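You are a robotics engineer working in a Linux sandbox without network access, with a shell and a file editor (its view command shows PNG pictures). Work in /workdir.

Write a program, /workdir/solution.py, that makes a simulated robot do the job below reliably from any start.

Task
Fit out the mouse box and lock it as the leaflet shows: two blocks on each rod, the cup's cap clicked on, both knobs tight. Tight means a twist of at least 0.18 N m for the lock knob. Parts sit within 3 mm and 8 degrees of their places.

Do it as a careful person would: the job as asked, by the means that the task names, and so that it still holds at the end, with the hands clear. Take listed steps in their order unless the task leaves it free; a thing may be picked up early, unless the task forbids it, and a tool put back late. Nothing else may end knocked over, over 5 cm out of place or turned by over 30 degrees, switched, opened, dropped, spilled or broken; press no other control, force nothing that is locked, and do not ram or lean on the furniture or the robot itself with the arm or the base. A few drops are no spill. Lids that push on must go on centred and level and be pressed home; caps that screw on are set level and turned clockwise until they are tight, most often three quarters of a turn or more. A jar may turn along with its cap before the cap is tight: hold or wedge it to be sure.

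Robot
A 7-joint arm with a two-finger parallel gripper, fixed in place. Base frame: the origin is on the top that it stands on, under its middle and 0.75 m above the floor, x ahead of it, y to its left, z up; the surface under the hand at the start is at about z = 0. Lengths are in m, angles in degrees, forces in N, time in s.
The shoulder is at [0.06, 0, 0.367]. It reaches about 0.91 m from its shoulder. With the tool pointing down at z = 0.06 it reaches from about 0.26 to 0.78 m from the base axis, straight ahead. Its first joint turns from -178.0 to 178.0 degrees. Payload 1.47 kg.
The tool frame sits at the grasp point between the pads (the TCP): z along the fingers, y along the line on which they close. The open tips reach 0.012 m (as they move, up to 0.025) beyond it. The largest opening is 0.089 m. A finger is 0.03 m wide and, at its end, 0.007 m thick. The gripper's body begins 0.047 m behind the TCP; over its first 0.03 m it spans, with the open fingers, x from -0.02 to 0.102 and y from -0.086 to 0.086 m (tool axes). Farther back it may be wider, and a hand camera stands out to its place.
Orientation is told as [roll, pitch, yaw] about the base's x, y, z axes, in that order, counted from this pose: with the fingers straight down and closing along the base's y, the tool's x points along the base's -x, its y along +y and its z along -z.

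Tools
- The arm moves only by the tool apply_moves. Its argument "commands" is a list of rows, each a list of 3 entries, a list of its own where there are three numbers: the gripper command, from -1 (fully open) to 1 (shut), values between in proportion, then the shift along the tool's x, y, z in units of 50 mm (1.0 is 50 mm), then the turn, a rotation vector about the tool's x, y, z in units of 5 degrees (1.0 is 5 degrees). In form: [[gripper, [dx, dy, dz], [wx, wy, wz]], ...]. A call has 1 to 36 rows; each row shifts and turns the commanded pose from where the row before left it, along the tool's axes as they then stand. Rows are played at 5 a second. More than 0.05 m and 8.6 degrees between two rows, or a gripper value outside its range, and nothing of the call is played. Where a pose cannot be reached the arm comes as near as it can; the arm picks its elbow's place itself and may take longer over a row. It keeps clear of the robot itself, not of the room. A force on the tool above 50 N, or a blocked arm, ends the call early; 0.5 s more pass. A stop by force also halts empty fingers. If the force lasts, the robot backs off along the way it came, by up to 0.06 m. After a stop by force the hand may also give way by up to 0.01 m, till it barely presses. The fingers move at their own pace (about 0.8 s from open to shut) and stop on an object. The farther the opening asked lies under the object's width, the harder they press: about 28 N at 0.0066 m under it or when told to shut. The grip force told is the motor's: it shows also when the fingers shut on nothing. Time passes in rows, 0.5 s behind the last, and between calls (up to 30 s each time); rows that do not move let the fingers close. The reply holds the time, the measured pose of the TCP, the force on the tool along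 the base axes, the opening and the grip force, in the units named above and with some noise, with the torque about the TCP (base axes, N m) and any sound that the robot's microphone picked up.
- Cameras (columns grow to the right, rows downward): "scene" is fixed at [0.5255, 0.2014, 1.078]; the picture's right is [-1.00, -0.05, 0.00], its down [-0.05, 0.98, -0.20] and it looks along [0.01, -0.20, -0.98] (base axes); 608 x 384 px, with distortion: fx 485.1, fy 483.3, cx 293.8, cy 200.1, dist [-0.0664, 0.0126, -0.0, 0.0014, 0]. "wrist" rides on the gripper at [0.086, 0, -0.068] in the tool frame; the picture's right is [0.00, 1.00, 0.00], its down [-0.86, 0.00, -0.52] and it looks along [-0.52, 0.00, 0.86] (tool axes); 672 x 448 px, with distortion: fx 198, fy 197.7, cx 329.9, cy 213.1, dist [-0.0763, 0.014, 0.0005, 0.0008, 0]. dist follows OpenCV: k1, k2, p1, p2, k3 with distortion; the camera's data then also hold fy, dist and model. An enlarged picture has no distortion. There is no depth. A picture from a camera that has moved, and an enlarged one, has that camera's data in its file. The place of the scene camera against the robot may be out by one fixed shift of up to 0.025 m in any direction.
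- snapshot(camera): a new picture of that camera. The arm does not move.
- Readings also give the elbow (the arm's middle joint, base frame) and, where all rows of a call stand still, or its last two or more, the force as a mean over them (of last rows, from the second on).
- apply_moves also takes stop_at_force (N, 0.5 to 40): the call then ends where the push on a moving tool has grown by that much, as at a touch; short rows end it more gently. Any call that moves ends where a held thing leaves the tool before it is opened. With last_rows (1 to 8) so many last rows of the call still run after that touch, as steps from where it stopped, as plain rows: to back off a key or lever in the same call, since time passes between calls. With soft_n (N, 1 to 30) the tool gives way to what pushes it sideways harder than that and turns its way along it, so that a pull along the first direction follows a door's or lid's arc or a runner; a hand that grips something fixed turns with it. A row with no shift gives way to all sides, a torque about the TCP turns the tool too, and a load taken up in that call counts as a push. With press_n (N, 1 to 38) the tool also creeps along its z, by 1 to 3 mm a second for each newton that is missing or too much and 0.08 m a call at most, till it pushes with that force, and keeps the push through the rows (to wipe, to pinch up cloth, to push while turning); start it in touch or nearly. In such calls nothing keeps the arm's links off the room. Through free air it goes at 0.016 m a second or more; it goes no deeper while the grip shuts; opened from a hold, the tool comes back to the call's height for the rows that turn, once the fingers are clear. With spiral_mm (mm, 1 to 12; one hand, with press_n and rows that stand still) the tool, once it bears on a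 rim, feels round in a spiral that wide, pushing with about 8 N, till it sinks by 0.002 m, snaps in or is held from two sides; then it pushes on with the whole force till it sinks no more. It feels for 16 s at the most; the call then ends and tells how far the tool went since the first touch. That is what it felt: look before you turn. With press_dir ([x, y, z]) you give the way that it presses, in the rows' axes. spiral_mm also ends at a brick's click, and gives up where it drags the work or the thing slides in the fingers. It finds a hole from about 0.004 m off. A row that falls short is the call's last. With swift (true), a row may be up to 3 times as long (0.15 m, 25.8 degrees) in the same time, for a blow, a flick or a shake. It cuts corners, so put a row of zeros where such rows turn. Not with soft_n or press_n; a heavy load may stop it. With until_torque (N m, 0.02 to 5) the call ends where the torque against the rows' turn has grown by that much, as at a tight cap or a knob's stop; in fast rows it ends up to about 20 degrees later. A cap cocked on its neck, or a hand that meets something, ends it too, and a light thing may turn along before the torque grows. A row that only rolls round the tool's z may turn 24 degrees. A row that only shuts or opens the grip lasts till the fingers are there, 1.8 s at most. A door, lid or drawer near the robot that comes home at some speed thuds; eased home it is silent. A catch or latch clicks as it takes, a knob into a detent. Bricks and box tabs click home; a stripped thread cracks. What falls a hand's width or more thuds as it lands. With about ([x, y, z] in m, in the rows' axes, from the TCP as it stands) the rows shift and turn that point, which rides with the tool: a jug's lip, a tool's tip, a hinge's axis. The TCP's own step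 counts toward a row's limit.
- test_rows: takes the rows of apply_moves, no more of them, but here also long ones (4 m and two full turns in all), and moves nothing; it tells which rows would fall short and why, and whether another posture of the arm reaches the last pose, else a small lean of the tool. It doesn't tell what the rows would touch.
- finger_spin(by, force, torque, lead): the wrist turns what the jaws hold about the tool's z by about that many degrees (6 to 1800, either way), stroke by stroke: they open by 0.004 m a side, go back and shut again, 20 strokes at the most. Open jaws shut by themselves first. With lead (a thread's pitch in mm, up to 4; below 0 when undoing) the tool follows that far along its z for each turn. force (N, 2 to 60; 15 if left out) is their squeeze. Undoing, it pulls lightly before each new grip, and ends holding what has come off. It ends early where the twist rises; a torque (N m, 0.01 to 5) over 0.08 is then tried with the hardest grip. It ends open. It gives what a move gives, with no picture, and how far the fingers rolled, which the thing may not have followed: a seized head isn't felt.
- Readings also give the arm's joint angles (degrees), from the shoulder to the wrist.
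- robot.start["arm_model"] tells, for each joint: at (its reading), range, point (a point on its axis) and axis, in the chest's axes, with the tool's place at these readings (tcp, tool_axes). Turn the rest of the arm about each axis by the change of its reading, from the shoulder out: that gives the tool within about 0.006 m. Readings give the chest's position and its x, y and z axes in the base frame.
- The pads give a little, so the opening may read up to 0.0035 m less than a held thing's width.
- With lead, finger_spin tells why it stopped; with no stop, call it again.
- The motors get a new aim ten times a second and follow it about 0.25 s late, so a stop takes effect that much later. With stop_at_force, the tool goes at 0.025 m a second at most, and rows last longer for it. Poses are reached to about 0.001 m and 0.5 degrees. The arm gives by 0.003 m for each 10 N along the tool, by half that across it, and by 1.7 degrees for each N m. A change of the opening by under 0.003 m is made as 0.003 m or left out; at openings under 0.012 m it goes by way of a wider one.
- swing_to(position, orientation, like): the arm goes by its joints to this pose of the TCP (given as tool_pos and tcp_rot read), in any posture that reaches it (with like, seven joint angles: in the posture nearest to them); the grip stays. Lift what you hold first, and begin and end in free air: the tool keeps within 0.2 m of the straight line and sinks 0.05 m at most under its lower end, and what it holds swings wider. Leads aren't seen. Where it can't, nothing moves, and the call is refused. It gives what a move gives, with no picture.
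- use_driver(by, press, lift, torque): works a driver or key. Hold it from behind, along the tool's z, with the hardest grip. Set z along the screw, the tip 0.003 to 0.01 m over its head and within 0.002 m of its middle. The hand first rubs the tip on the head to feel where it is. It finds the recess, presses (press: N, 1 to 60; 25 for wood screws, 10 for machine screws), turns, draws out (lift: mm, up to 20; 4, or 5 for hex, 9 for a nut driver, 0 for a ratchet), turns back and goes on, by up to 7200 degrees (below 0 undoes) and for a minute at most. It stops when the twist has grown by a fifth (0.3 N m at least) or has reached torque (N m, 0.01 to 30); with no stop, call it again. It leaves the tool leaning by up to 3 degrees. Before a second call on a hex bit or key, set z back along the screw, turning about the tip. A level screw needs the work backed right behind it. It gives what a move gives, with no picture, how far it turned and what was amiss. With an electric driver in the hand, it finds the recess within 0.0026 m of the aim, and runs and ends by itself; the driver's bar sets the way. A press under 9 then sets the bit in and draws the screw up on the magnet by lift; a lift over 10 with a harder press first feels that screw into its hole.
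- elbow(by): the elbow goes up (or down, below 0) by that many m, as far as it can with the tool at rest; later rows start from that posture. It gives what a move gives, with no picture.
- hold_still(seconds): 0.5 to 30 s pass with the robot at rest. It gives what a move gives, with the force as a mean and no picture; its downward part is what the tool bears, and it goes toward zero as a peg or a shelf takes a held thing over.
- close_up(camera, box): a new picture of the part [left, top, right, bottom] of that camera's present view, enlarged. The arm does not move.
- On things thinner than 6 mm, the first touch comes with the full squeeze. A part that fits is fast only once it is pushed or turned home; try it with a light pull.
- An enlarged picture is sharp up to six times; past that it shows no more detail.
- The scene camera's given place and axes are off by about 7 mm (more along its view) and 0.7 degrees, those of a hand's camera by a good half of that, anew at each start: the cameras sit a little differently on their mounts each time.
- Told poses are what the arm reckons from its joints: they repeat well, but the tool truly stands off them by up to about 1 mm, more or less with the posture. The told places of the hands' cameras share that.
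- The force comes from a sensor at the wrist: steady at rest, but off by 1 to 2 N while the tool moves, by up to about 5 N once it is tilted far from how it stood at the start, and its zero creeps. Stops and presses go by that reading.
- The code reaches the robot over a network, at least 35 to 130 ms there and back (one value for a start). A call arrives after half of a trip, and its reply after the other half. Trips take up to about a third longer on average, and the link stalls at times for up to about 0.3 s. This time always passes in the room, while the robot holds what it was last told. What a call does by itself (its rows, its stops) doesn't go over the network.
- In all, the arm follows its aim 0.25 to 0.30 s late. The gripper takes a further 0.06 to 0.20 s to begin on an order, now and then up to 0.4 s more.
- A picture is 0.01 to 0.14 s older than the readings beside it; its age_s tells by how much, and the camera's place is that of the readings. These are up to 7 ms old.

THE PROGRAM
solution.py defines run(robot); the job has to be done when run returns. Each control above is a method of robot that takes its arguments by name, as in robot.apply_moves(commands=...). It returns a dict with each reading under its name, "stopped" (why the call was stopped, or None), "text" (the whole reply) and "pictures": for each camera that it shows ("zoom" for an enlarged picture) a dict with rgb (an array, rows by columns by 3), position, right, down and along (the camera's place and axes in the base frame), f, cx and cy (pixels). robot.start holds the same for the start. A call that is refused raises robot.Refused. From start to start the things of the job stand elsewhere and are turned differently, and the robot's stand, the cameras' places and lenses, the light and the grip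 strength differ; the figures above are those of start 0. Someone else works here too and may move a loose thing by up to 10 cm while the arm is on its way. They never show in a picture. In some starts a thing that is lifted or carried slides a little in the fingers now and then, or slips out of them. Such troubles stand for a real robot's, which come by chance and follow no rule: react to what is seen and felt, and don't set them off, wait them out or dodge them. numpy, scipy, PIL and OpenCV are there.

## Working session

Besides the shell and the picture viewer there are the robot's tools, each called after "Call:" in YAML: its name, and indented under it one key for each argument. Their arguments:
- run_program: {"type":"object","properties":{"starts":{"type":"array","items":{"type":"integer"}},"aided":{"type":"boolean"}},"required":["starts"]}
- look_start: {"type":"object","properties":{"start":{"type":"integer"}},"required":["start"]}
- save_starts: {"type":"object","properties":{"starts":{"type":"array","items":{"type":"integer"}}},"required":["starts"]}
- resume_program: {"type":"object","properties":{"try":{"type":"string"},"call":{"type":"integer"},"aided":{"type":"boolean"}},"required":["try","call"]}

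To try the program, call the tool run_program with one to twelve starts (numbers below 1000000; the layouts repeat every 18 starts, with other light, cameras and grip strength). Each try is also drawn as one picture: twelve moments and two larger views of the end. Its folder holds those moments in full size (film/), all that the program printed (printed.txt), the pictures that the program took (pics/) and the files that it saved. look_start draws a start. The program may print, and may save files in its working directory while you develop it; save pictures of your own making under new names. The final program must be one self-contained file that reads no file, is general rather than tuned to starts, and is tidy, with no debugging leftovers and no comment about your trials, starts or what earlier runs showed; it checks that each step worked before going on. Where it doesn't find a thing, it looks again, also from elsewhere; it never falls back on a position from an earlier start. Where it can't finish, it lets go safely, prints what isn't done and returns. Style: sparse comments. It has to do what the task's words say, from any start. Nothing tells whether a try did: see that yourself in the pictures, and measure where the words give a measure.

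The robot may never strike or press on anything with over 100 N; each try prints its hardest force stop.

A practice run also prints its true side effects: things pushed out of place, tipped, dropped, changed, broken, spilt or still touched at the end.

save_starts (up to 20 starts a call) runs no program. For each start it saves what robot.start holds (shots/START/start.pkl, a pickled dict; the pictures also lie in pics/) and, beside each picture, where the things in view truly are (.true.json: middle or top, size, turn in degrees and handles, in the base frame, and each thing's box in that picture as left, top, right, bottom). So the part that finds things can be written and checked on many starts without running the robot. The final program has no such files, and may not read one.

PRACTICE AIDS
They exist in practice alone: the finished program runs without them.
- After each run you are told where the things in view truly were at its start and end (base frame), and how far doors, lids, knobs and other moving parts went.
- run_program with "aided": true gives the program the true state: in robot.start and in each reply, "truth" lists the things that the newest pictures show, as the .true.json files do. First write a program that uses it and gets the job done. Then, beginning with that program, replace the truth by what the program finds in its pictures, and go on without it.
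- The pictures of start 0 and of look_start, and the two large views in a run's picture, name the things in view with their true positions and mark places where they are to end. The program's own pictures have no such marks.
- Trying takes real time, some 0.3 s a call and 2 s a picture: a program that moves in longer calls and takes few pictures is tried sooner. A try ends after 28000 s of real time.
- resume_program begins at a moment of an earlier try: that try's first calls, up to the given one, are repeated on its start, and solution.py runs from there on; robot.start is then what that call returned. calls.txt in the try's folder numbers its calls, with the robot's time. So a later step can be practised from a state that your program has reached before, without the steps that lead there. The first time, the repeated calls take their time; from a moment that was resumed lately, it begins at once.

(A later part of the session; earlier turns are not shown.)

```bash
cd /workdir; cat > dev/mon.sh <<'E'
#!/bin/bash
while true; do echo "$(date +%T) $(free -m | awk '/Mem/{print $3}') $(ps -eo rss,pcpu,comm --sort=-rss | awk 'NR>1&&NR<8{printf "%d/%s/%s ",$1/1024,$2,$3}')"; sleep 30; done > /workdir/dev/out/mon.txt
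E
chmod +x dev/mon.sh; (setsid nohup dev/mon.sh >/dev/null 2>&1 &)
```

```text
(no output)
```

Call:
run_program:
  starts: [20,24,25,27,29,18,23,26]
  aided: true

```text
start 20: the program ran to its end; ended at 784 s after 384 calls; force stops 0; side effects: none; picture: runs/016_start20/film.png
truly, at the start (base frame, m): baffle middle [0.397, 0.419, 0.03], turned -135.0 degrees; bait rod middle [0.382, 0.085, 0.029], turned -135.0 degrees; bait block middle [0.326, 0.134, 0.013], turned 113.0 degrees; bait block middle [0.247, 0.141, 0.013], turned 81.0 degrees; baffle middle [0.31, 0.331, 0.03], turned -135.0 degrees; bait rod middle [0.343, 0.046, 0.029], turned -135.0 degrees; bait block middle [0.307, 0.074, 0.013], turned -157.0 degrees; bait block middle [0.273, 0.246, 0.013], turned 71.0 degrees; lure cup middle [0.304, 0.397, 0.018], turned -175.0 degrees; box lid middle [0.674, 0.463, 0.017], turned -48.0 degrees; lock knob middle [0.241, 0.021, 0.014], turned -91.0 degrees; lock knob middle [0.206, 0.062, 0.014], turned -3.0 degrees; vented cap middle [0.177, 0.184, 0.01], turned -135.0 degrees; leaflet middle [0.456, -0.067, 0.133], turned -135.0 degrees; blue cold water paddle middle [0.741, 0.105, 0.2], turned to -0.0 degrees (shut 0.0, open 20.0); mouse box middle [0.46, 0.269, 0.051], turned -135.0 degrees
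truly, at the end (base frame, m): box lid middle [0.459, 0.269, 0.093], turned -135.0 degrees; lock knob middle [0.545, 0.353, 0.093], turned -118.0 degrees; lock knob middle [0.374, 0.184, 0.093], turned -55.0 degrees; mouse box middle [0.459, 0.269, 0.051], turned -135.0 degrees; mouse box kit board middle [0.428, 0.301, 0.01], turned -135.0 degrees; leaflet middle [0.456, -0.067, 0.133], turned -135.0 degrees; blue cold water paddle middle [0.741, 0.105, 0.2], turned to -0.0 degrees (shut 0.0, open 20.0); old toothbrush middle [0.156, -0.099, 0.008], turned -131.0 degrees
truly, parts that move: blue cold water paddle turns from 0 (shut) to 20 (open) degrees: -0 at the start, -0 to -0 on the way, -0 at the end; red hot water paddle turns from 0 (shut) to 20 (open) degrees: -0 at the start, -0 to -0 on the way, -0 at the end
[384] The box is fitted out and locked.
calls 384 pics 74 cpu 16 rss 297

start 24: the program ran to its end; ended at 822 s after 387 calls; force stops 0; side effects: none; picture: runs/016_start24/film.png
truly, at the start (base frame, m): baffle middle [0.627, 0.015, 0.03], turned 180.0 degrees; bait rod middle [0.38, -0.21, 0.029], turned 180.0 degrees; bait block middle [0.38, -0.145, 0.013], turned 180.0 degrees; bait block middle [0.703, 0.024, 0.013], turned 13.0 degrees; baffle middle [0.503, 0.015, 0.03], turned 180.0 degrees; bait block middle [0.333, 0.069, 0.013], turned 19.0 degrees; bait block middle [0.318, -0.083, 0.013], turned 180.0 degrees; lure cup middle [0.544, 0.063, 0.018], turned 37.0 degrees; box lid middle [0.82, -0.1, 0.017], turned -90.0 degrees; lock knob middle [0.266, -0.169, 0.014], turned 124.0 degrees; lock knob middle [0.255, -0.083, 0.014], turned 180.0 degrees; vented cap middle [0.305, 0.005, 0.01],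 turned 180.0 degrees; leaflet middle [0.325, -0.37, 0.133], turned 180.0 degrees; spray bottle trigger middle [-0.058, -0.181, 0.225], turned to -0.0 degrees (shut 0.0, open 20.0); old toothbrush middle [0.09, -0.18, 0.008], turned -176.0 degrees; mouse box middle [0.565, -0.135, 0.051], turned 180.0 degrees
truly, at the end (base frame, m): box lid middle [0.565, -0.135, 0.093], turned 180.0 degrees; lock knob middle [0.685, -0.135, 0.093], turned 127.0 degrees; lock knob middle [0.445, -0.135, 0.093], turned 164.0 degrees; mouse box middle [0.565, -0.135, 0.051], turned 180.0 degrees; mouse box kit board middle [0.565, -0.09, 0.01], turned 180.0 degrees; leaflet middle [0.325, -0.37, 0.133], turned 180.0 degrees; blue cold water paddle middle [0.648, -0.45, 0.2], turned to -0.0 degrees (shut 0.0, open 20.0); old toothbrush middle [0.09, -0.18, 0.008], turned -176.0 degrees; red hot water paddle middle [0.75, -0.454, 0.2], turned to -0.0 degrees (shut 0.0, open 20.0)
truly, parts that move: spray bottle trigger turns from 0 (shut) to 20 (open) degrees: -0 at the start, -0 to -0 on the way, -0 at the end; blue cold water paddle turns from 0 (shut) to 20 (open) degrees: -0 at the start, -0 to -0 on the way, -0 at the end; red hot water paddle turns from 0 (shut) to 20 (open) degrees: -0 at the start, -0 to -0 on the way, -0 at the end
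[387] The box is fitted out and locked.
calls 387 pics 74 cpu 19 rss 294

start 25: the program ran to its end; ended at 793 s after 391 calls; force stops 0; side effects: none; picture: runs/016_start25/film.png
truly, at the start (base frame, m): baffle middle [0.627, 0.015, 0.03], turned 180.0 degrees; bait rod middle [0.38, -0.21, 0.029], turned 180.0 degrees; bait block middle [0.396, -0.083, 0.013], turned 129.0 degrees; bait block middle [0.478, -0.019, 0.013], turned 79.0 degrees; baffle middle [0.503, 0.015, 0.03], turned 180.0 degrees; bait rod middle [0.325, -0.21, 0.029], turned 180.0 degrees; bait block middle [0.318, -0.145, 0.013], turned 180.0 degrees; bait block middle [0.355, 0.028, 0.013], turned -128.0 degrees; lure cup middle [0.517, 0.056, 0.018], turned -52.0 degrees; box lid middle [0.82, -0.1, 0.017], turned -90.0 degrees; lock knob middle [0.25, -0.132, 0.014], turned -168.0 degrees; lock knob middle [0.255, -0.083, 0.014], turned 180.0 degrees; vented cap middle [0.295, -0.027, 0.01], turned -86.0 degrees; leaflet middle [0.325, -0.37, 0.133], turned 180.0 degrees; blue cold water paddle middle [0.648, -0.45, 0.2], turned to -0.0 degrees (shut 0.0, open 20.0); mouse box middle [0.565, -0.135, 0.051], turned 180.0 degrees
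truly, at the end (base frame, m): box lid middle [0.566, -0.135, 0.093], turned -180.0 degrees; lock knob middle [0.685, -0.135, 0.093], turned 162.0 degrees; lock knob middle [0.445, -0.135, 0.093], turned 150.0 degrees; mouse box middle [0.565, -0.135, 0.051], turned 180.0 degrees; mouse box kit board middle [0.565, -0.09, 0.01], turned 180.0 degrees; leaflet middle [0.325, -0.37, 0.133], turned 180.0 degrees; blue cold water paddle middle [0.648, -0.45, 0.2], turned to -0.0 degrees (shut 0.0, open 20.0); old toothbrush middle [0.09, -0.18, 0.008], turned -176.0 degrees
truly, parts that move: blue cold water paddle turns from 0 (shut) to 20 (open) degrees: -0 at the start, -0 to -0 on the way, -0 at the end; red hot water paddle turns from 0 (shut) to 20 (open) degrees: -0 at the start, -0 to -0 on the way, -0 at the end
[391] The box is fitted out and locked.
calls 391 pics 74 cpu 18 rss 296

start 27: the program ran to its end; ended at 637 s after 526 calls; force stops 0; side effects: none; picture: runs/016_start27/film.png
truly, at the start (base frame, m): baffle middle [0.433, 0.454, 0.03], turned -135.0 degrees; bait rod middle [0.417, 0.12, 0.029], turned -135.0 degrees; bait block middle [0.387, 0.159, 0.013], turned -127.0 degrees; bait block middle [0.223, 0.31, 0.013], turned 39.0 degrees; baffle middle [0.345, 0.366, 0.03], turned -135.0 degrees; bait rod middle [0.378, 0.081, 0.029], turned -135.0 degrees; bait block middle [0.322, 0.132, 0.013], turned -168.0 degrees; bait block middle [0.284, 0.166, 0.013], turned -135.0 degrees; lure cup middle [0.284, 0.245, 0.018], turned 138.0 degrees; box lid middle [0.662, 0.546, 0.017], turned -50.0 degrees; lock knob middle [0.281, 0.042, 0.014], turned -37.0 degrees; lock knob middle [0.239, 0.122, 0.014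], turned -135.0 degrees; vented cap middle [0.212, 0.219, 0.01], turned -135.0 degrees; leaflet middle [0.491, -0.032, 0.133], turned -135.0 degrees; mouse box middle [0.495, 0.304, 0.051], turned -135.0 degrees; mouse box kit board middle [0.463, 0.336, 0.01], turned -135.0 degrees
truly, at the end (base frame, m): baffle middle [0.441, 0.267, 0.056], turned -135.0 degrees; bait rod middle [0.417, 0.12, 0.029], turned -135.0 degrees; bait block middle [0.387, 0.159, 0.013], turned -127.0 degrees; bait block middle [0.223, 0.31, 0.013], turned 38.0 degrees; baffle middle [0.532, 0.359, 0.056], turned -135.0 degrees; bait rod middle [0.378, 0.081, 0.029], turned -135.0 degrees; bait block middle [0.322, 0.132, 0.013], turned -168.0 degrees; bait block middle [0.284, 0.166, 0.013], turned -135.0 degrees; lure cup middle [0.284, 0.245, 0.018], turned 138.0 degrees; box lid middle [0.662, 0.546, 0.017], turned -50.0 degrees; lock knob middle [0.281, 0.042, 0.014], turned -37.0 degrees; lock knob middle [0.239, 0.122, 0.014], turned -135.0 degrees; vented cap middle [0.212, 0.219, 0.01], turned -135.0 degrees; red hot water paddle middle [0.852, 0.21, 0.2], turned to -0.0 degrees (shut 0.0, open 20.0); blue cold water paddle middle [0.776, 0.14, 0.2], turned to -0.0 degrees (shut 0.0, open 20.0); mouse box middle [0.495, 0.304, 0.051], turned -135.0 degrees
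truly, parts that move: blue cold water paddle turns from 0 (shut) to 20 (open) degrees: -0 at the start, -0 to -0 on the way, -0 at the end; red hot water paddle turns from 0 (shut) to 20 (open) degrees: -0 at the start, -0 to -0 on the way, -0 at the end
[84] no baffle is in sight
[121] the baffle is not where it was
[180] the rod cannot be gripped
[198] the rod cannot be gripped
[225] the rod was not between the fingers
[264] the rod cannot be gripped
[308] the rod cannot be gripped
[326] the rod cannot be gripped
[397] the rod was not between the fingers
[410] the rod cannot be gripped
[475] no viewpoint is in reach
[512] the rod cannot be gripped
[526] Not done: rod, rod, block, block, block, block, cup, cap, lid, knob, knob
calls 526 pics 120 cpu 87 rss 295

start 29: the program ran to its end; ended at 864 s after 436 calls; force stops 0; side effects: none; picture: runs/016_start29/film.png
truly, at the start (base frame, m): baffle middle [0.433, 0.454, 0.03], turned -135.0 degrees; bait block middle [0.311, 0.296, 0.013], turned 129.0 degrees; bait block middle [0.257, 0.263, 0.013], turned 134.0 degrees; baffle middle [0.345, 0.366, 0.03], turned -135.0 degrees; bait block middle [0.289, 0.226, 0.013], turned 77.0 degrees; bait block middle [0.316, 0.145, 0.013], turned -50.0 degrees; lure cup middle [0.353, 0.436, 0.018], turned 119.0 degrees; box lid middle [0.65, 0.509, 0.017], turned -45.0 degrees; lock knob middle [0.316, 0.076, 0.014], turned -47.0 degrees; lock knob middle [0.21, 0.083, 0.012], turned 159.0 degrees; vented cap middle [0.223, 0.201, 0.01], turned -56.0 degrees; leaflet middle [0.491, -0.032, 0.133], turned -135.0 degrees; blue cold water paddle middle [0.776, 0.14, 0.2], turned to -0.0 degrees (shut 0.0, open 20.0); mouse box middle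 [0.495, 0.304, 0.051], turned -135.0 degrees; mouse box kit board middle [0.463, 0.336, 0.01], turned -135.0 degrees; red hot water paddle middle [0.851, 0.21, 0.2], turned to -0.0 degrees (shut 0.0, open 20.0)
truly, at the end (base frame, m): box lid middle [0.495, 0.305, 0.093], turned -135.0 degrees; lock knob middle [0.58, 0.389, 0.093], turned -62.0 degrees; lock knob middle [0.41, 0.219, 0.093], turned -153.0 degrees; mouse box middle [0.495, 0.304, 0.051], turned -135.0 degrees; mouse box kit board middle [0.463, 0.336, 0.01], turned -135.0 degrees; leaflet middle [0.491, -0.032, 0.133], turned -135.0 degrees; old toothbrush middle [0.191, -0.064, 0.008], turned -131.0 degrees
truly, parts that move: blue cold water paddle turns from 0 (shut) to 20 (open) degrees: -0 at the start, -0 to -0 on the way, -0 at the end; red hot water paddle turns from 0 (shut) to 20 (open) degrees: -0 at the start, -0 to -0 on the way, -0 at the end; spray bottle trigger turns from 0 (shut) to 20 (open) degrees: -0 at the start, -0 to -0 on the way, -0 at the end
[345] no knob is in sight
[436] The box is fitted out and locked.
calls 436 pics 89 cpu 28 rss 298

start 18: the program ran to its end; ended at 861 s after 431 calls; force stops 0; side effects: none; picture: runs/016_start18/film.png
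truly, at the start (base frame, m): baffle middle [0.627, 0.015, 0.03], turned 180.0 degrees; bait rod middle [0.38, -0.21, 0.029], turned 180.0 degrees; bait block middle [0.383, -0.065, 0.013], turned -35.0 degrees; bait block middle [0.706, -0.02, 0.013], turned -45.0 degrees; baffle middle [0.503, 0.015, 0.03], turned 180.0 degrees; bait rod middle [0.325, -0.21, 0.029], turned 180.0 degrees; bait block middle [0.418, 0.026, 0.013], turned 166.0 degrees; bait block middle [0.311, -0.127, 0.013], turned 98.0 degrees; lure cup middle [0.574, 0.067, 0.018], turned 99.0 degrees; box lid middle [0.844, -0.048, 0.017], turned 80.0 degrees; lock knob middle [0.216, -0.174, 0.014], turned -108.0 degrees; lock knob middle [0.216, -0.103, 0.014], turned 19.0 degrees; vented cap middle [0.279, -0.052, 0.01], turned -100.0 degrees; mouse box kit board middle [0.565, -0.09, 0.01], turned 180.0 degrees; mouse box middle [0.565, -0.135, 0.051], turned 180.0 degrees
truly, at the end (base frame, m): box lid middle [0.565, -0.135, 0.093], turned 180.0 degrees; lock knob middle [0.685, -0.135, 0.093], turned -64.0 degrees; lock knob middle [0.445, -0.136, 0.093], turned 19.0 degrees; mouse box middle [0.565, -0.135, 0.051], turned -180.0 degrees; mouse box kit board middle [0.565, -0.09, 0.01], turned 180.0 degrees; leaflet middle [0.325, -0.37, 0.133], turned 180.0 degrees; blue cold water paddle middle [0.648, -0.45, 0.2], turned to -0.0 degrees (shut 0.0, open 20.0); old toothbrush middle [0.09, -0.18, 0.008], turned -176.0 degrees; red hot water paddle middle [0.75, -0.454, 0.2], turned to -0.0 degrees (shut 0.0, open 20.0)
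truly, parts that move: blue cold water paddle turns from 0 (shut) to 20 (open) degrees: -0 at the start, -0 to -0 on the way, -0 at the end; red hot water paddle turns from 0 (shut) to 20 (open) degrees: -0 at the start, -0 to -0 on the way, -0 at the end; spray bottle trigger turns from 0 (shut) to 20 (open) degrees: -0 at the start, -0 to -0 on the way, -0 at the end
[224] the block slipped out
[377] the knob is not where it was
[431] The box is fitted out and locked.
calls 431 pics 85 cpu 23 rss 296

start 23: the program ran to its end; ended at 819 s after 405 calls; force stops 0; side effects: none; picture: runs/016_start23/film.png
truly, at the start (base frame, m): baffle middle [0.433, 0.454, 0.03], turned -135.0 degrees; bait rod middle [0.417, 0.12, 0.029], turned -135.0 degrees; bait block middle [0.378, 0.186, 0.013], turned -9.0 degrees; bait block middle [0.234, 0.296, 0.013], turned 177.0 degrees; baffle middle [0.345, 0.366, 0.03], turned -135.0 degrees; bait rod middle [0.378, 0.081, 0.029], turned -135.0 degrees; bait block middle [0.327, 0.122, 0.013], turned -135.0 degrees; bait block middle [0.298, 0.17, 0.013], turned -77.0 degrees; lure cup middle [0.269, 0.254, 0.018], turned -115.0 degrees; box lid middle [0.678, 0.477, 0.017], turned -44.0 degrees; lock knob middle [0.269, 0.038, 0.014], turned -95.0 degrees; lock knob middle [0.239, 0.122, 0.014], turned -135.0 degrees; vented cap middle [0.222, 0.191, 0.01], turned -58.0 degrees; leaflet middle [0.491, -0.032, 0.133], turned -135.0 degrees; mouse box middle [0.495, 0.304, 0.051], turned -135.0 degrees; blue cold water paddle middle [0.776, 0.14, 0.2], turned to -0.0 degrees (shut 0.0, open 20.0)
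truly, at the end (base frame, m): box lid middle [0.495, 0.304, 0.093], turned -135.0 degrees; lock knob middle [0.41, 0.219, 0.093], turned -153.0 degrees; lock knob middle [0.58, 0.389, 0.093], turned 131.0 degrees; mouse box middle [0.495, 0.304, 0.051], turned -135.0 degrees; mouse box kit board middle [0.463, 0.336, 0.01], turned -135.0 degrees; leaflet middle [0.491, -0.032, 0.133], turned -135.0 degrees; blue cold water paddle middle [0.776, 0.14, 0.2], turned to -0.0 degrees (shut 0.0, open 20.0); old toothbrush middle [0.191, -0.064, 0.008], turned -131.0 degrees; red hot water paddle middle [0.851, 0.21, 0.2], turned to -0.0 degrees (shut 0.0, open 20.0)
truly, parts that move: blue cold water paddle turns from 0 (shut) to 20 (open) degrees: -0 at the start, -0 to -0 on the way, -0 at the end; spray bottle trigger turns from 0 (shut) to 20 (open) degrees: -0 at the start, -0 to -0 on the way, -0 at the end; red hot water paddle turns from 0 (shut) to 20 (open) degrees: -0 at the start, -0 to -0 on the way, -0 at the end
[291] the lid slipped out
[405] The box is fitted out and locked.
calls 405 pics 78 cpu 21 rss 291

start 26: the program ran to its end; ended at 849 s after 418 calls; force stops 0; side effects: none; picture: runs/016_start26/film.png
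truly, at the start (base frame, m): baffle middle [0.433, 0.454, 0.03], turned -135.0 degrees; bait rod middle [0.417, 0.12, 0.029], turned -135.0 degrees; bait block middle [0.208, 0.286, 0.013], turned 117.0 degrees; bait block middle [0.349, 0.186, 0.013], turned -21.0 degrees; baffle middle [0.345, 0.366, 0.03], turned -135.0 degrees; bait rod middle [0.378, 0.081, 0.029], turned -135.0 degrees; bait block middle [0.327, 0.122, 0.013], turned -135.0 degrees; bait block middle [0.269, 0.204, 0.013], turned -17.0 degrees; lure cup middle [0.26, 0.311, 0.018], turned -29.0 degrees; box lid middle [0.65, 0.509, 0.017], turned -45.0 degrees; lock knob middle [0.308, 0.069, 0.014], turned -102.0 degrees; lock knob middle [0.26, 0.109, 0.014], turned 122.0 degrees; vented cap middle [0.212, 0.219, 0.01], turned -135.0 degrees
truly, at the end (base frame, m): box lid middle [0.495, 0.304, 0.093], turned -135.0 degrees; lock knob middle [0.58, 0.389, 0.093], turned -118.0 degrees; lock knob middle [0.41, 0.219, 0.093], turned 50.0 degrees; mouse box middle [0.495, 0.304, 0.051], turned -135.0 degrees; mouse box kit board middle [0.463, 0.336, 0.01], turned -135.0 degrees; leaflet middle [0.491, -0.032, 0.133], turned -135.0 degrees; old toothbrush middle [0.191, -0.064, 0.008], turned -131.0 degrees
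truly, parts that move: blue cold water paddle turns from 0 (shut) to 20 (open) degrees: -0 at the start, -0 to -0 on the way, -0 at the end; red hot water paddle turns from 0 (shut) to 20 (open) degrees: -0 at the start, -0 to -0 on the way, -0 at the end; spray bottle trigger turns from 0 (shut) to 20 (open) degrees: -0 at the start, -0 to -0 on the way, -0 at the end
[72] the baffle slipped out
[418] The box is fitted out and locked.
calls 418 pics 79 cpu 25 rss 296
```

```bash
cd /workdir && wc -l dev/src/* && cat dev/src/10_geometry.py dev/src/20_models.py
```

```text
  136 dev/src/10_geometry.py
  280 dev/src/20_models.py
  313 dev/src/30_vision.py
  121 dev/src/35_search.py
  161 dev/src/40_arm.py
  139 dev/src/50_plan.py
  605 dev/src/60_job.py
 1755 total
"""Fits out the mouse box and locks it.

Poses are 4x4 matrices in the bench frame: its origin lies on the table under the box, x runs along
the box toward the lid, y toward the baffles' holders. Lengths are in m, angles in degrees.
"""
import functools
import itertools
from dataclasses import dataclass, replace

import cv2
import numpy as np
from scipy.optimize import least_squares
from scipy.spatial.transform import Rotation

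MM = 0.001
EX, EY, UP = np.eye(3)
TOOL_DOWN = np.diag([-1.0, 1.0, -1.0])


class Trouble(Exception):
    """A step did not work; another look and another try may mend it."""


class Lost(Trouble):
    """A part has to be looked for."""

    def __init__(self, message, kind, near):
        super().__init__(message)
        self.kind, self.near = kind, near


class Missing(Trouble):
    """A part was looked for everywhere in vain."""


# ---------------------------------------------------------------- geometry

def turn(vector):
    return Rotation.from_rotvec(vector, degrees=True).as_matrix()


def turn_vector(R):
    return Rotation.from_matrix(R).as_rotvec(degrees=True)


def unit(v):
    return v / (np.linalg.norm(v, axis=-1, keepdims=True) + 1e-12)


def dot(a, b):
    return (a * b).sum(-1)


def across(v, direction):
    """The part of v that is square to a unit direction."""
    return v - dot(v, direction)[..., None] * direction


def angle(a, b):
    return np.degrees(np.arccos(np.clip(dot(unit(a), unit(b)), -1, 1)))


def apart(a, b):
    """The distance between points as seen from above."""
    return np.linalg.norm(np.subtract(a, b)[..., :2], axis=-1)


def swing(a, b):
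    """The least rotation that takes direction a to direction b."""
    return turn(unit(np.cross(a, b)) * angle(a, b))


def rigid(R=np.eye(3), at=(0, 0, 0)):
    T = np.eye(4)
    T[:3, :3], T[:3, 3] = R, at
    return T


def inverse(T):
    return rigid(T[:3, :3].T, -T[:3, :3].T @ T[:3, 3])


def apply(T, points):
    return np.asarray(points) @ T[:3, :3].T + T[:3, 3]


def moved(T, shift=(0, 0, 0), R=np.eye(3)):
    """T shifted, and turned about its own origin, along the outer frame's axes."""
    return rigid(R @ T[:3, :3], T[:3, 3] + shift)


def line(start, goal, step, degrees=7):
    """Poses from start (left out) to goal in even steps."""
    shift, by = goal[:3, 3] - start[:3, 3], turn_vector(goal[:3, :3] @ start[:3, :3].T)
    count = max(1, int(np.ceil(max(np.linalg.norm(shift) / step, np.linalg.norm(by) / degrees))))
    return [moved(start, shift * t, turn(by * t)) for t in np.arange(1, count + 1) / count]


def grid(*axes):
    return np.stack(np.meshgrid(*axes, indexing='ij'), -1).reshape(-1, len(axes))


def span(low, high, step):
    return np.linspace(low, high, int(np.ceil((high - low) / step - 1e-6)) + 1)


def slab(x0, x1, y0, y1, z, step=0.7 * MM):
    return grid(span(x0, x1, step), span(y0, y1, step), [z])


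def disc(x, y, z, radius, step=0.7 * MM):
    points = slab(-radius, radius, -radius, radius, z, step)
    return points[np.hypot(points[:, 0], points[:, 1]) <= radius] + [x, y, 0]


def skin(low, high, step):
    """Points on the six faces of a cuboid."""
    axes = [span(a, b, step) for a, b in zip(low, high)]
    return np.vstack([grid(*[a[[0, -1]] if j == i else a for j, a in enumerate(axes)]) for i in range(3)])


def circle(x, y, z, radius, count=48):
    """An edge: rows of point, tangent and the direction from which it can be seen."""
    a = np.arange(count) * 2 * np.pi / count
    c, s, zero = np.cos(a), np.sin(a), np.zeros(count)
    return np.c_[x + radius * c, y + radius * s, z + zero, -s, c, zero, zero, zero, zero + np.sign(z)]


def rectangle(x0, x1, y0, y1, z, step):
    corners = np.array([[x0, y0, z], [x1, y0, z], [x1, y1, z], [x0, y1, z]])
    rows = []
    for a, b in zip(corners, np.roll(corners, -1, 0)):
        count = max(2, round(np.linalg.norm(b - a) / step))
        rows += [[*(a + (b - a) * (i + 0.5) / count), *unit(b - a), 0, 0, np.sign(z)] for i in range(count)]
    return np.array(rows)


# ---------------------------------------------------------------- the kit

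BOARD, BOARD_TOP = (-0.35, 0.35, -0.125, 0.215), 0.005
FLOOR, RIM = 0.031, 0.081
SLOT_X, SLOT_Y = 0.0648, 0.012
SOCKET_X, SOCKET_Y, SOCKET_TOP = 0.065, -0.030, 0.043
RING_Y = -0.035
STUD_X, STUD_TOP = 0.120, 0.097
LABEL = (-0.075, 0.075, 0.0215, 0.064)
HANDLE = (-0.035, -0.0065, 0.002), (0.035, 0.0065, 0.022)


@dataclass
class Pinch:
    """Two opposite faces to grip. In its frame the fingers close along y, on a patch of x and z."""
    frame: np.ndarray
    width: float
    patch: tuple
    bite: float
    pitches: range
    lowest: float = -1.0


@dataclass(eq=False)
class Kind:
    """hull gives the silhouette, marks the other edges, sketch a few edges for searching, core the coloured points."""
    name: str
    size: np.ndarray
    cloud: np.ndarray
    hull: np.ndarray = None
    marks: np.ndarray = None
    sketch: np.ndarray = None
    core: np.ndarray = None
    colour: str = None
    pinches: tuple = ()
    round: bool = False
    either_way_up: bool = False
    sure: float = 0.5  # the share of its edges that must match

    def symmetries(self):
        spins = range(0, 360, 10 if self.round else 180 if self.either_way_up else 360)
        flips = (0, 180) if self.either_way_up else (0,)
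        return np.array([turn(spin * UP) @ turn(flip * EY) for flip in flips for spin in spins])


@dataclass(eq=False)
class Body:
    kind: Kind
    pose: np.ndarray

    @property
    def at(self):
        return self.pose[:3, 3]

    @property
    def axis(self):
        flipped = self.kind.either_way_up and self.pose[2, 2] < 0
        return self.pose[:3, 2] * (-1 if flipped else 1)

    @property
    def top(self):
        return self.at + self.axis * self.kind.size[2] / 2

    @property
    def tilt(self):
        return angle(self.axis, UP)

    @property
    def cloud(self):
        return apply(self.pose, self.kind.cloud)

    @property
    def hull(self):
        return apply(self.pose, self.kind.hull)


def round_kind(name, profile, rings, bite=0, colour=None, either_way_up=False):
    """profile: radius and height (mm) of the outer corners; rings: those of the circles on its faces."""
    profile, rings = np.array(profile) * MM, np.array(rings) * MM
    if either_way_up:
        profile, rings = np.vstack([profile, profile * [1, -1]]), np.vstack([rings, rings * [1, -1]])
    r, h = abs(profile).max(0)
    wall = profile[profile[:, 0] == r, 1]
    cloud = [circle(0, 0, z, r, int(r * 9000))[:, :3] for z in span(-h, h, 0.7 * MM)] + [disc(0, 0, z, r) for z in (h, -h)]
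    hull = np.vstack([circle(0, 0, z, radius)[:, :3] for radius, z in profile])
    marks = np.vstack([circle(0, 0, z, radius, max(28, 12 + int(2 * radius / MM))) for radius, z in rings])
    step = (3 * np.pi * r + 2 * np.ptp(wall)) / 36
    near, far = (circle(0, 0, z, r, int(2 * np.pi * r / step))[:, :6] for z in (wall.max(), wall.min()))
    sides = grid([-r, r], [0], span(wall.min(), wall.max(), step), [0], [0], [1])
    sketch = np.pad(np.vstack([near, far[far[:, 1] > 0], sides]), ((0, 0), (0, 1)), constant_values=1)
    if h > 3 * r:  # a slender thing's sides must not run on past its ends
        beyond = h + np.array([4, 8, 12]) * MM
        sketch = np.vstack([sketch, grid([-r, r], [0], np.r_[beyond, -beyond], [0], [0], [1], [-1.5])])
    core = np.vstack([np.eye(3), -np.eye(3)]) * [r, r, h] * 0.7
    pinches = (Pinch(np.eye(3), 2 * r, (0, wall.min(), wall.max()), bite * MM, range(-90, 91, 10) if either_way_up else range(-180, 180, 10)),
               *(Pinch(turn(s * EX), 2 * h, (0.7 * r, -0.7 * r, 0.7 * r), r, range(1)) for s in (90, -90)))
    return Kind(name, 2 * np.array([r, r, h]), np.vstack(cloud), hull, marks, sketch, core, colour, pinches, True, either_way_up)


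def baffle_kind():
    half = np.array([42, 2, 24.5]) * MM
    x, y, z = half
    hull = np.vstack([grid(*zip(-h, h)) for h in half - np.array([(0, 0, 2.5), (2.5, 1.3, 0)]) * MM])
    sketch = rectangle(-x, x, -z, z, 1, 7 * MM)[:, [0, 6, 1, 3, 5, 4, 8]]
    core = grid(np.linspace(-0.9 * x, 0.9 * x, 5), [0], [-0.85 * z, 0, 0.85 * z])
    pitches = range(-90, 91, 10)
    pinches = (Pinch(np.eye(3), 2 * y, (x, -z, z), 0.018, pitches), Pinch(turn(90 * UP), 2 * x, (y, -z, z), 0.018, pitches),
               Pinch(turn(90 * EX), 2 * z, (x, -y, y), 0.004, range(-30, 31, 10)))
    return Kind('baffle', 2 * half, skin(-half, half, 0.7 * MM), hull, np.zeros((0, 9)), sketch, core, 'orange', pinches, False, True)


def lid_kind():
    half = np.array([132, 72, 2]) * MM
    (x, y, z), (hx, hy, top) = half, HANDLE[1]
    cloud = np.vstack([skin(-half, half, 0.7 * MM), skin(*HANDLE, 0.7 * MM)])
    marks = np.vstack([rectangle(*LABEL, z, 5 * MM)] + [circle(s * STUD_X, 0, z, 3.8 * MM, 16) for s in (1, -1)])
    sketch = np.vstack([rectangle(-x, x, -y, y, z, 0.025), rectangle(*LABEL, z, 0.02)])[:, [0, 1, 2, 3, 4, 5, 8]]
    core = grid(np.linspace(-0.07, 0.07, 8), [0.025, 0.061], [z])
    pinches = tuple(Pinch(turn(heading * UP), 2 * long, (short, z, top), 0.012, range(-50, 51, 5), z + 3 * MM)
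                    for heading, long, short in ((90, hx, hy), (270, hx, hy), (0, hy, hx), (180, hy, hx)))
    return Kind('lid', 2 * half, cloud, grid(*zip(-half, half)), marks, sketch, core, 'yellow', pinches, sure=0.72)


def box_kind():
    clouds = [slab(-0.135, 0.135, -0.075, 0.075, 0.028), slab(-0.11, 0.11, -0.07, 0.07, FLOOR)]
    marks = [rectangle(-0.1097, 0.1097, -0.0698, 0.0698, RIM, 4 * MM), rectangle(-0.1072, 0.1072, -0.0673, 0.0673, RIM, 6 * MM),
             circle(0, RING_Y, 0.0345, 0.0204, 40)]
    clouds += [circle(0, RING_Y, 0.035, r * MM, 200)[:, :3] for r in (18.5, 19.2, 20)]
    for s in (1, -1):
        blocks = [(0.1075, 0.11, -0.07, 0.07), (0, 0.11, 0.0675, 0.07), (0, 0.11, -0.07, -0.0675), (0.11, 0.13, -0.01, 0.01),
                  (0.019, 0.0285, 0.007, 0.0176), (0.101, 0.108, 0.007, 0.0176)]
        clouds += [slab(*block, RIM) * [s, 1, 1] for block in blocks]
        clouds += [disc(s * SOCKET_X, SOCKET_Y, SOCKET_TOP, 0.008)]
        marks += [circle(s * SOCKET_X, SOCKET_Y, SOCKET_TOP, r, 24) for r in (0.008, 0.0049)]
        marks += [circle(s * STUD_X, 0, STUD_TOP, 0.002, 12), rectangle(s * 0.019, s * 0.022, 0.007, 0.0176, 0.0805, 2 * MM)]
    return Kind('box', np.array([0.27, 0.15, STUD_TOP]), np.vstack(clouds), marks=np.vstack(marks))


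BOX, BAFFLE, LID = box_kind(), baffle_kind(), lid_kind()
ROD = round_kind('rod', [(2, 24), (3, 23)], [(2, 24)], 17, either_way_up=True)
ROD.sure = 0.42
BLOCK = round_kind('block', [(13.5, 8), (14.07, 7.5)], [(14.05, 7.8), (3.75, 6.7)], 12, 'teal', True)
CUP = round_kind('cup', [(16.8, 13), (17.1, 12.4), (17.1, -12.2), (16.6, -13)], [(17.05, 12.9), (14.4, 12.7), (17, -12.7)], 14)
CAP = round_kind('cap', [(19.2, 5), (19.95, 4.2), (19.95, -4.6), (19.5, -5)], [(18.9, 5), (19, -5)], 7, 'red')
KNOB = round_kind('knob', [(13.55, 8.5), (14, 8), (14, -2.8), (6, -8.5)], [(14, 8.5), (3.25, 8.5), (3.25, -8.5)], 10, 'yellow')
STUD = round_kind('stud', [(2, 8), (3, 7), (3, -8)], [(2, 8)])
ROD_HOLDER = round_kind('rod holder', [(8, 7.5), (8.5, 7), (8.5, -7.5)], [(8.3, 7.3), (4.6, 7.5)])
ROD_HOLDER.sketch = np.vstack([ROD_HOLDER.sketch, ROD.sketch[ROD.sketch[:, 2] > -8 * MM] + np.eye(7)[2] * 16.5 * MM])
BAFFLE_HOLDER = Kind('baffle holder', np.array([0.06, 0.017, 0.014]), slab(-0.03, 0.03, -0.0085, 0.0085, 0.007))


@dataclass(eq=False)
class Seat:
    """A place for a part. It goes in over the last `entry` m, onto `guide`, and may stand `proud` till it is driven home."""
    kind: Kind
    pose: np.ndarray
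    entry: float = 0.0
    guide: Kind = None
    proud: float = 0.0
    any_heading: bool = False

    @property
    def at(self):
        return self.pose[:3, 3]

    def holds(self, body):
        if body.kind is not self.kind or apart(body.at, self.at) > 3 * MM or not -3 * MM < body.at[2] - self.at[2] < self.proud + 3 * MM:
            return False
        turns = self.pose[:3, :3].T @ body.pose[:3, :3] @ self.kind.symmetries
        return body.tilt < 7 and (self.kind.round or np.linalg.norm(turn_vector(turns), axis=1).min() < 7)


def leaflet():
    """The seats in the box's frame, in the order of the leaflet's steps."""
    def seat(kind, x, y, foot, *more):
        return Seat(kind, rigid(at=(x, y, foot + kind.size[2] / 2)), *more)

    sides = (1, -1)
    return [*(seat(BAFFLE, s * SLOT_X, SLOT_Y, FLOOR, RIM - FLOOR) for s in sides),
            *(seat(ROD, s * SOCKET_X, SOCKET_Y, FLOOR, SOCKET_TOP - FLOOR) for s in sides),
            *(seat(BLOCK, s * SOCKET_X, SOCKET_Y, foot, FLOOR + ROD.size[2] - foot, ROD)
              for foot in (SOCKET_TOP, SOCKET_TOP + BLOCK.size[2]) for s in sides),
            seat(CUP, 0, RING_Y, FLOOR, 0.005), seat(CAP, 0, RING_Y, 0.0505, 0.007, CUP, 0.003),
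            seat(LID, 0, 0, RIM, STUD_TOP - RIM),
            *(seat(KNOB, s * STUD_X, 0, RIM + LID.size[2], 0.012, STUD, 0.006) for s in sides)]


class Relief:
    """A height map of the bench and what stands on it."""
    LOW, SHAPE = np.array([-0.7, -0.45]), (1250, 900)

    def __init__(self, heights):
        self.heights = heights
        self.widened = {0: heights}

    @classmethod
    def bare(cls, base):
        """Table and board, the robot's stand, and a bank for all that stands behind the board."""
        x, y = (np.float32(cells * MM + low) for cells, low in zip(np.ogrid[:cls.SHAPE[0], :cls.SHAPE[1]], cls.LOW))
        sx, sy = (a * x + b * y + c for a, b, _, c in inverse(base)[:2])
        heights = BOARD_TOP * ((x > BOARD[0]) & (x < BOARD[1]) & (y > BOARD[2]) & (y < BOARD[3]))
        heights = np.maximum(heights, np.clip((BOARD[2] - 0.01 - y) * 2.4, 0, 0.28))
        heights = np.maximum(heights, 0.1 * ((abs(sx) < 0.14) & (sy > -0.13) & (sy < 0.215)))
        return cls(heights.astype(np.float32))

    def cells(self, points):
        i = ((points[..., 0] - self.LOW[0]) / MM + 0.5).astype(int).clip(0, self.SHAPE[0] - 1)
        j = ((points[..., 1] - self.LOW[1]) / MM + 0.5).astype(int).clip(0, self.SHAPE[1] - 1)
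        return i * self.SHAPE[1] + j

    def plus(self, clouds):
        heights = self.heights.copy()
        for points in clouds:
            np.maximum.at(heights.ravel(), self.cells(points), points[:, 2].astype(np.float32))
        return Relief(heights)

    def under(self, points, margin=0):
        """The greatest height within so many mm of each point."""
        if margin not in self.widened:
            self.widened[margin] = cv2.dilate(self.heights, np.ones((2 * margin + 1,) * 2, np.uint8))
        return self.widened[margin].ravel()[self.cells(points)]

    def shortfall(self, points, margin=0):
        """How far a set of points has to rise to be clear."""
        return (self.under(points, margin) - points[..., 2]).max(-1)

    def hides(self, points, eye):
        rays = points[:, None] + unit(eye - points)[:, None] * np.arange(0.004, 0.12, 0.0015)[:, None]
        return self.shortfall(rays) > 1.2 * MM


# ---------------------------------------------------------------- the hand

FULL_GAP = 0.0889
FINGER = np.array([  # half width, inner and outer face from the pad, start and end behind the tip
    [16, 0, 7, 0, 38], [9, 0, 12.5, 8, 40], [15, 3, 17, 38, 65], [12, 17, 24, 44, 65], [12, 24, 31, 51, 70],
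    [7, 31, 51, 56, 85]]) * MM
PALM = np.array([[(-28, -51, -90), (28, 51, -47)], [(-54, -48, -135), (38, 48, -78)], [(-48, -48, -300), (48, 48, -135)]]) * MM
CAMERA_HOUSING = np.array([(61, -18, -108), (112, 18, -58)]) * MM


def tip_reach(gap):
    """How far the fingertips stand beyond the tool frame; they swing on 55 mm links."""
    return np.sqrt(0.055 ** 2 - (gap / 2 - 0.009) ** 2) - 0.030


def hand_cuboids(gap):
    tip, cuboids = tip_reach(gap), []
    for (x, y0, y1, h0, h1), side in itertools.product(FINGER, (1, -1)):
        y0, y1 = sorted([side * (gap / 2 + y0), side * (gap / 2 + y1)])
        cuboids.append([(-x, y0, tip - h1), (x, y1, tip - h0)])
    return np.concatenate([cuboids, PALM])


@functools.cache
def hand_points(gap):
    """Points on the hand's surface in the tool frame, from the fingertips back."""
    cuboids = [*hand_cuboids(gap), CAMERA_HOUSING]
    steps = [3.6] * 2 + [5] * (2 * len(FINGER) - 2) + [9, 25, 35, 9]
    points = np.vstack([skin(low, high, step * MM) for (low, high), step in zip(cuboids, steps)])
    points = points[np.argsort(-points[:, 2], kind='stable')]
    # the corners of the fingertips are rounded
    centre = np.array([0.012, 0, tip_reach(gap) - 0.004])
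    beyond = (abs(points) * [1, 0, 0] + points * [0, 0, 1] - centre)
    corner = (beyond[:, 0] > 0) & (beyond[:, 2] > 0)
    excess = beyond[corner] - unit(beyond[corner]) * np.minimum(np.linalg.norm(beyond[corner], axis=1), 0.004)[:, None]
    points[corner] -= excess * np.c_[np.sign(points[corner, 0]), np.ones((corner.sum(), 2))]
    return points


def hand_hides(points, eye, gap):
    """Which points the hand hides from the eye; all in the tool frame."""
    cuboids = hand_cuboids(gap)[:-1]
    ray = points - eye + 1e-9
    t = (cuboids[:, :, None] - eye) / ray
    enter, leave = t.min(1).max(-1), t.max(1).min(-1)
    return ((enter < leave) & (enter < 0.98) & (leave > 0)).any(0)
```

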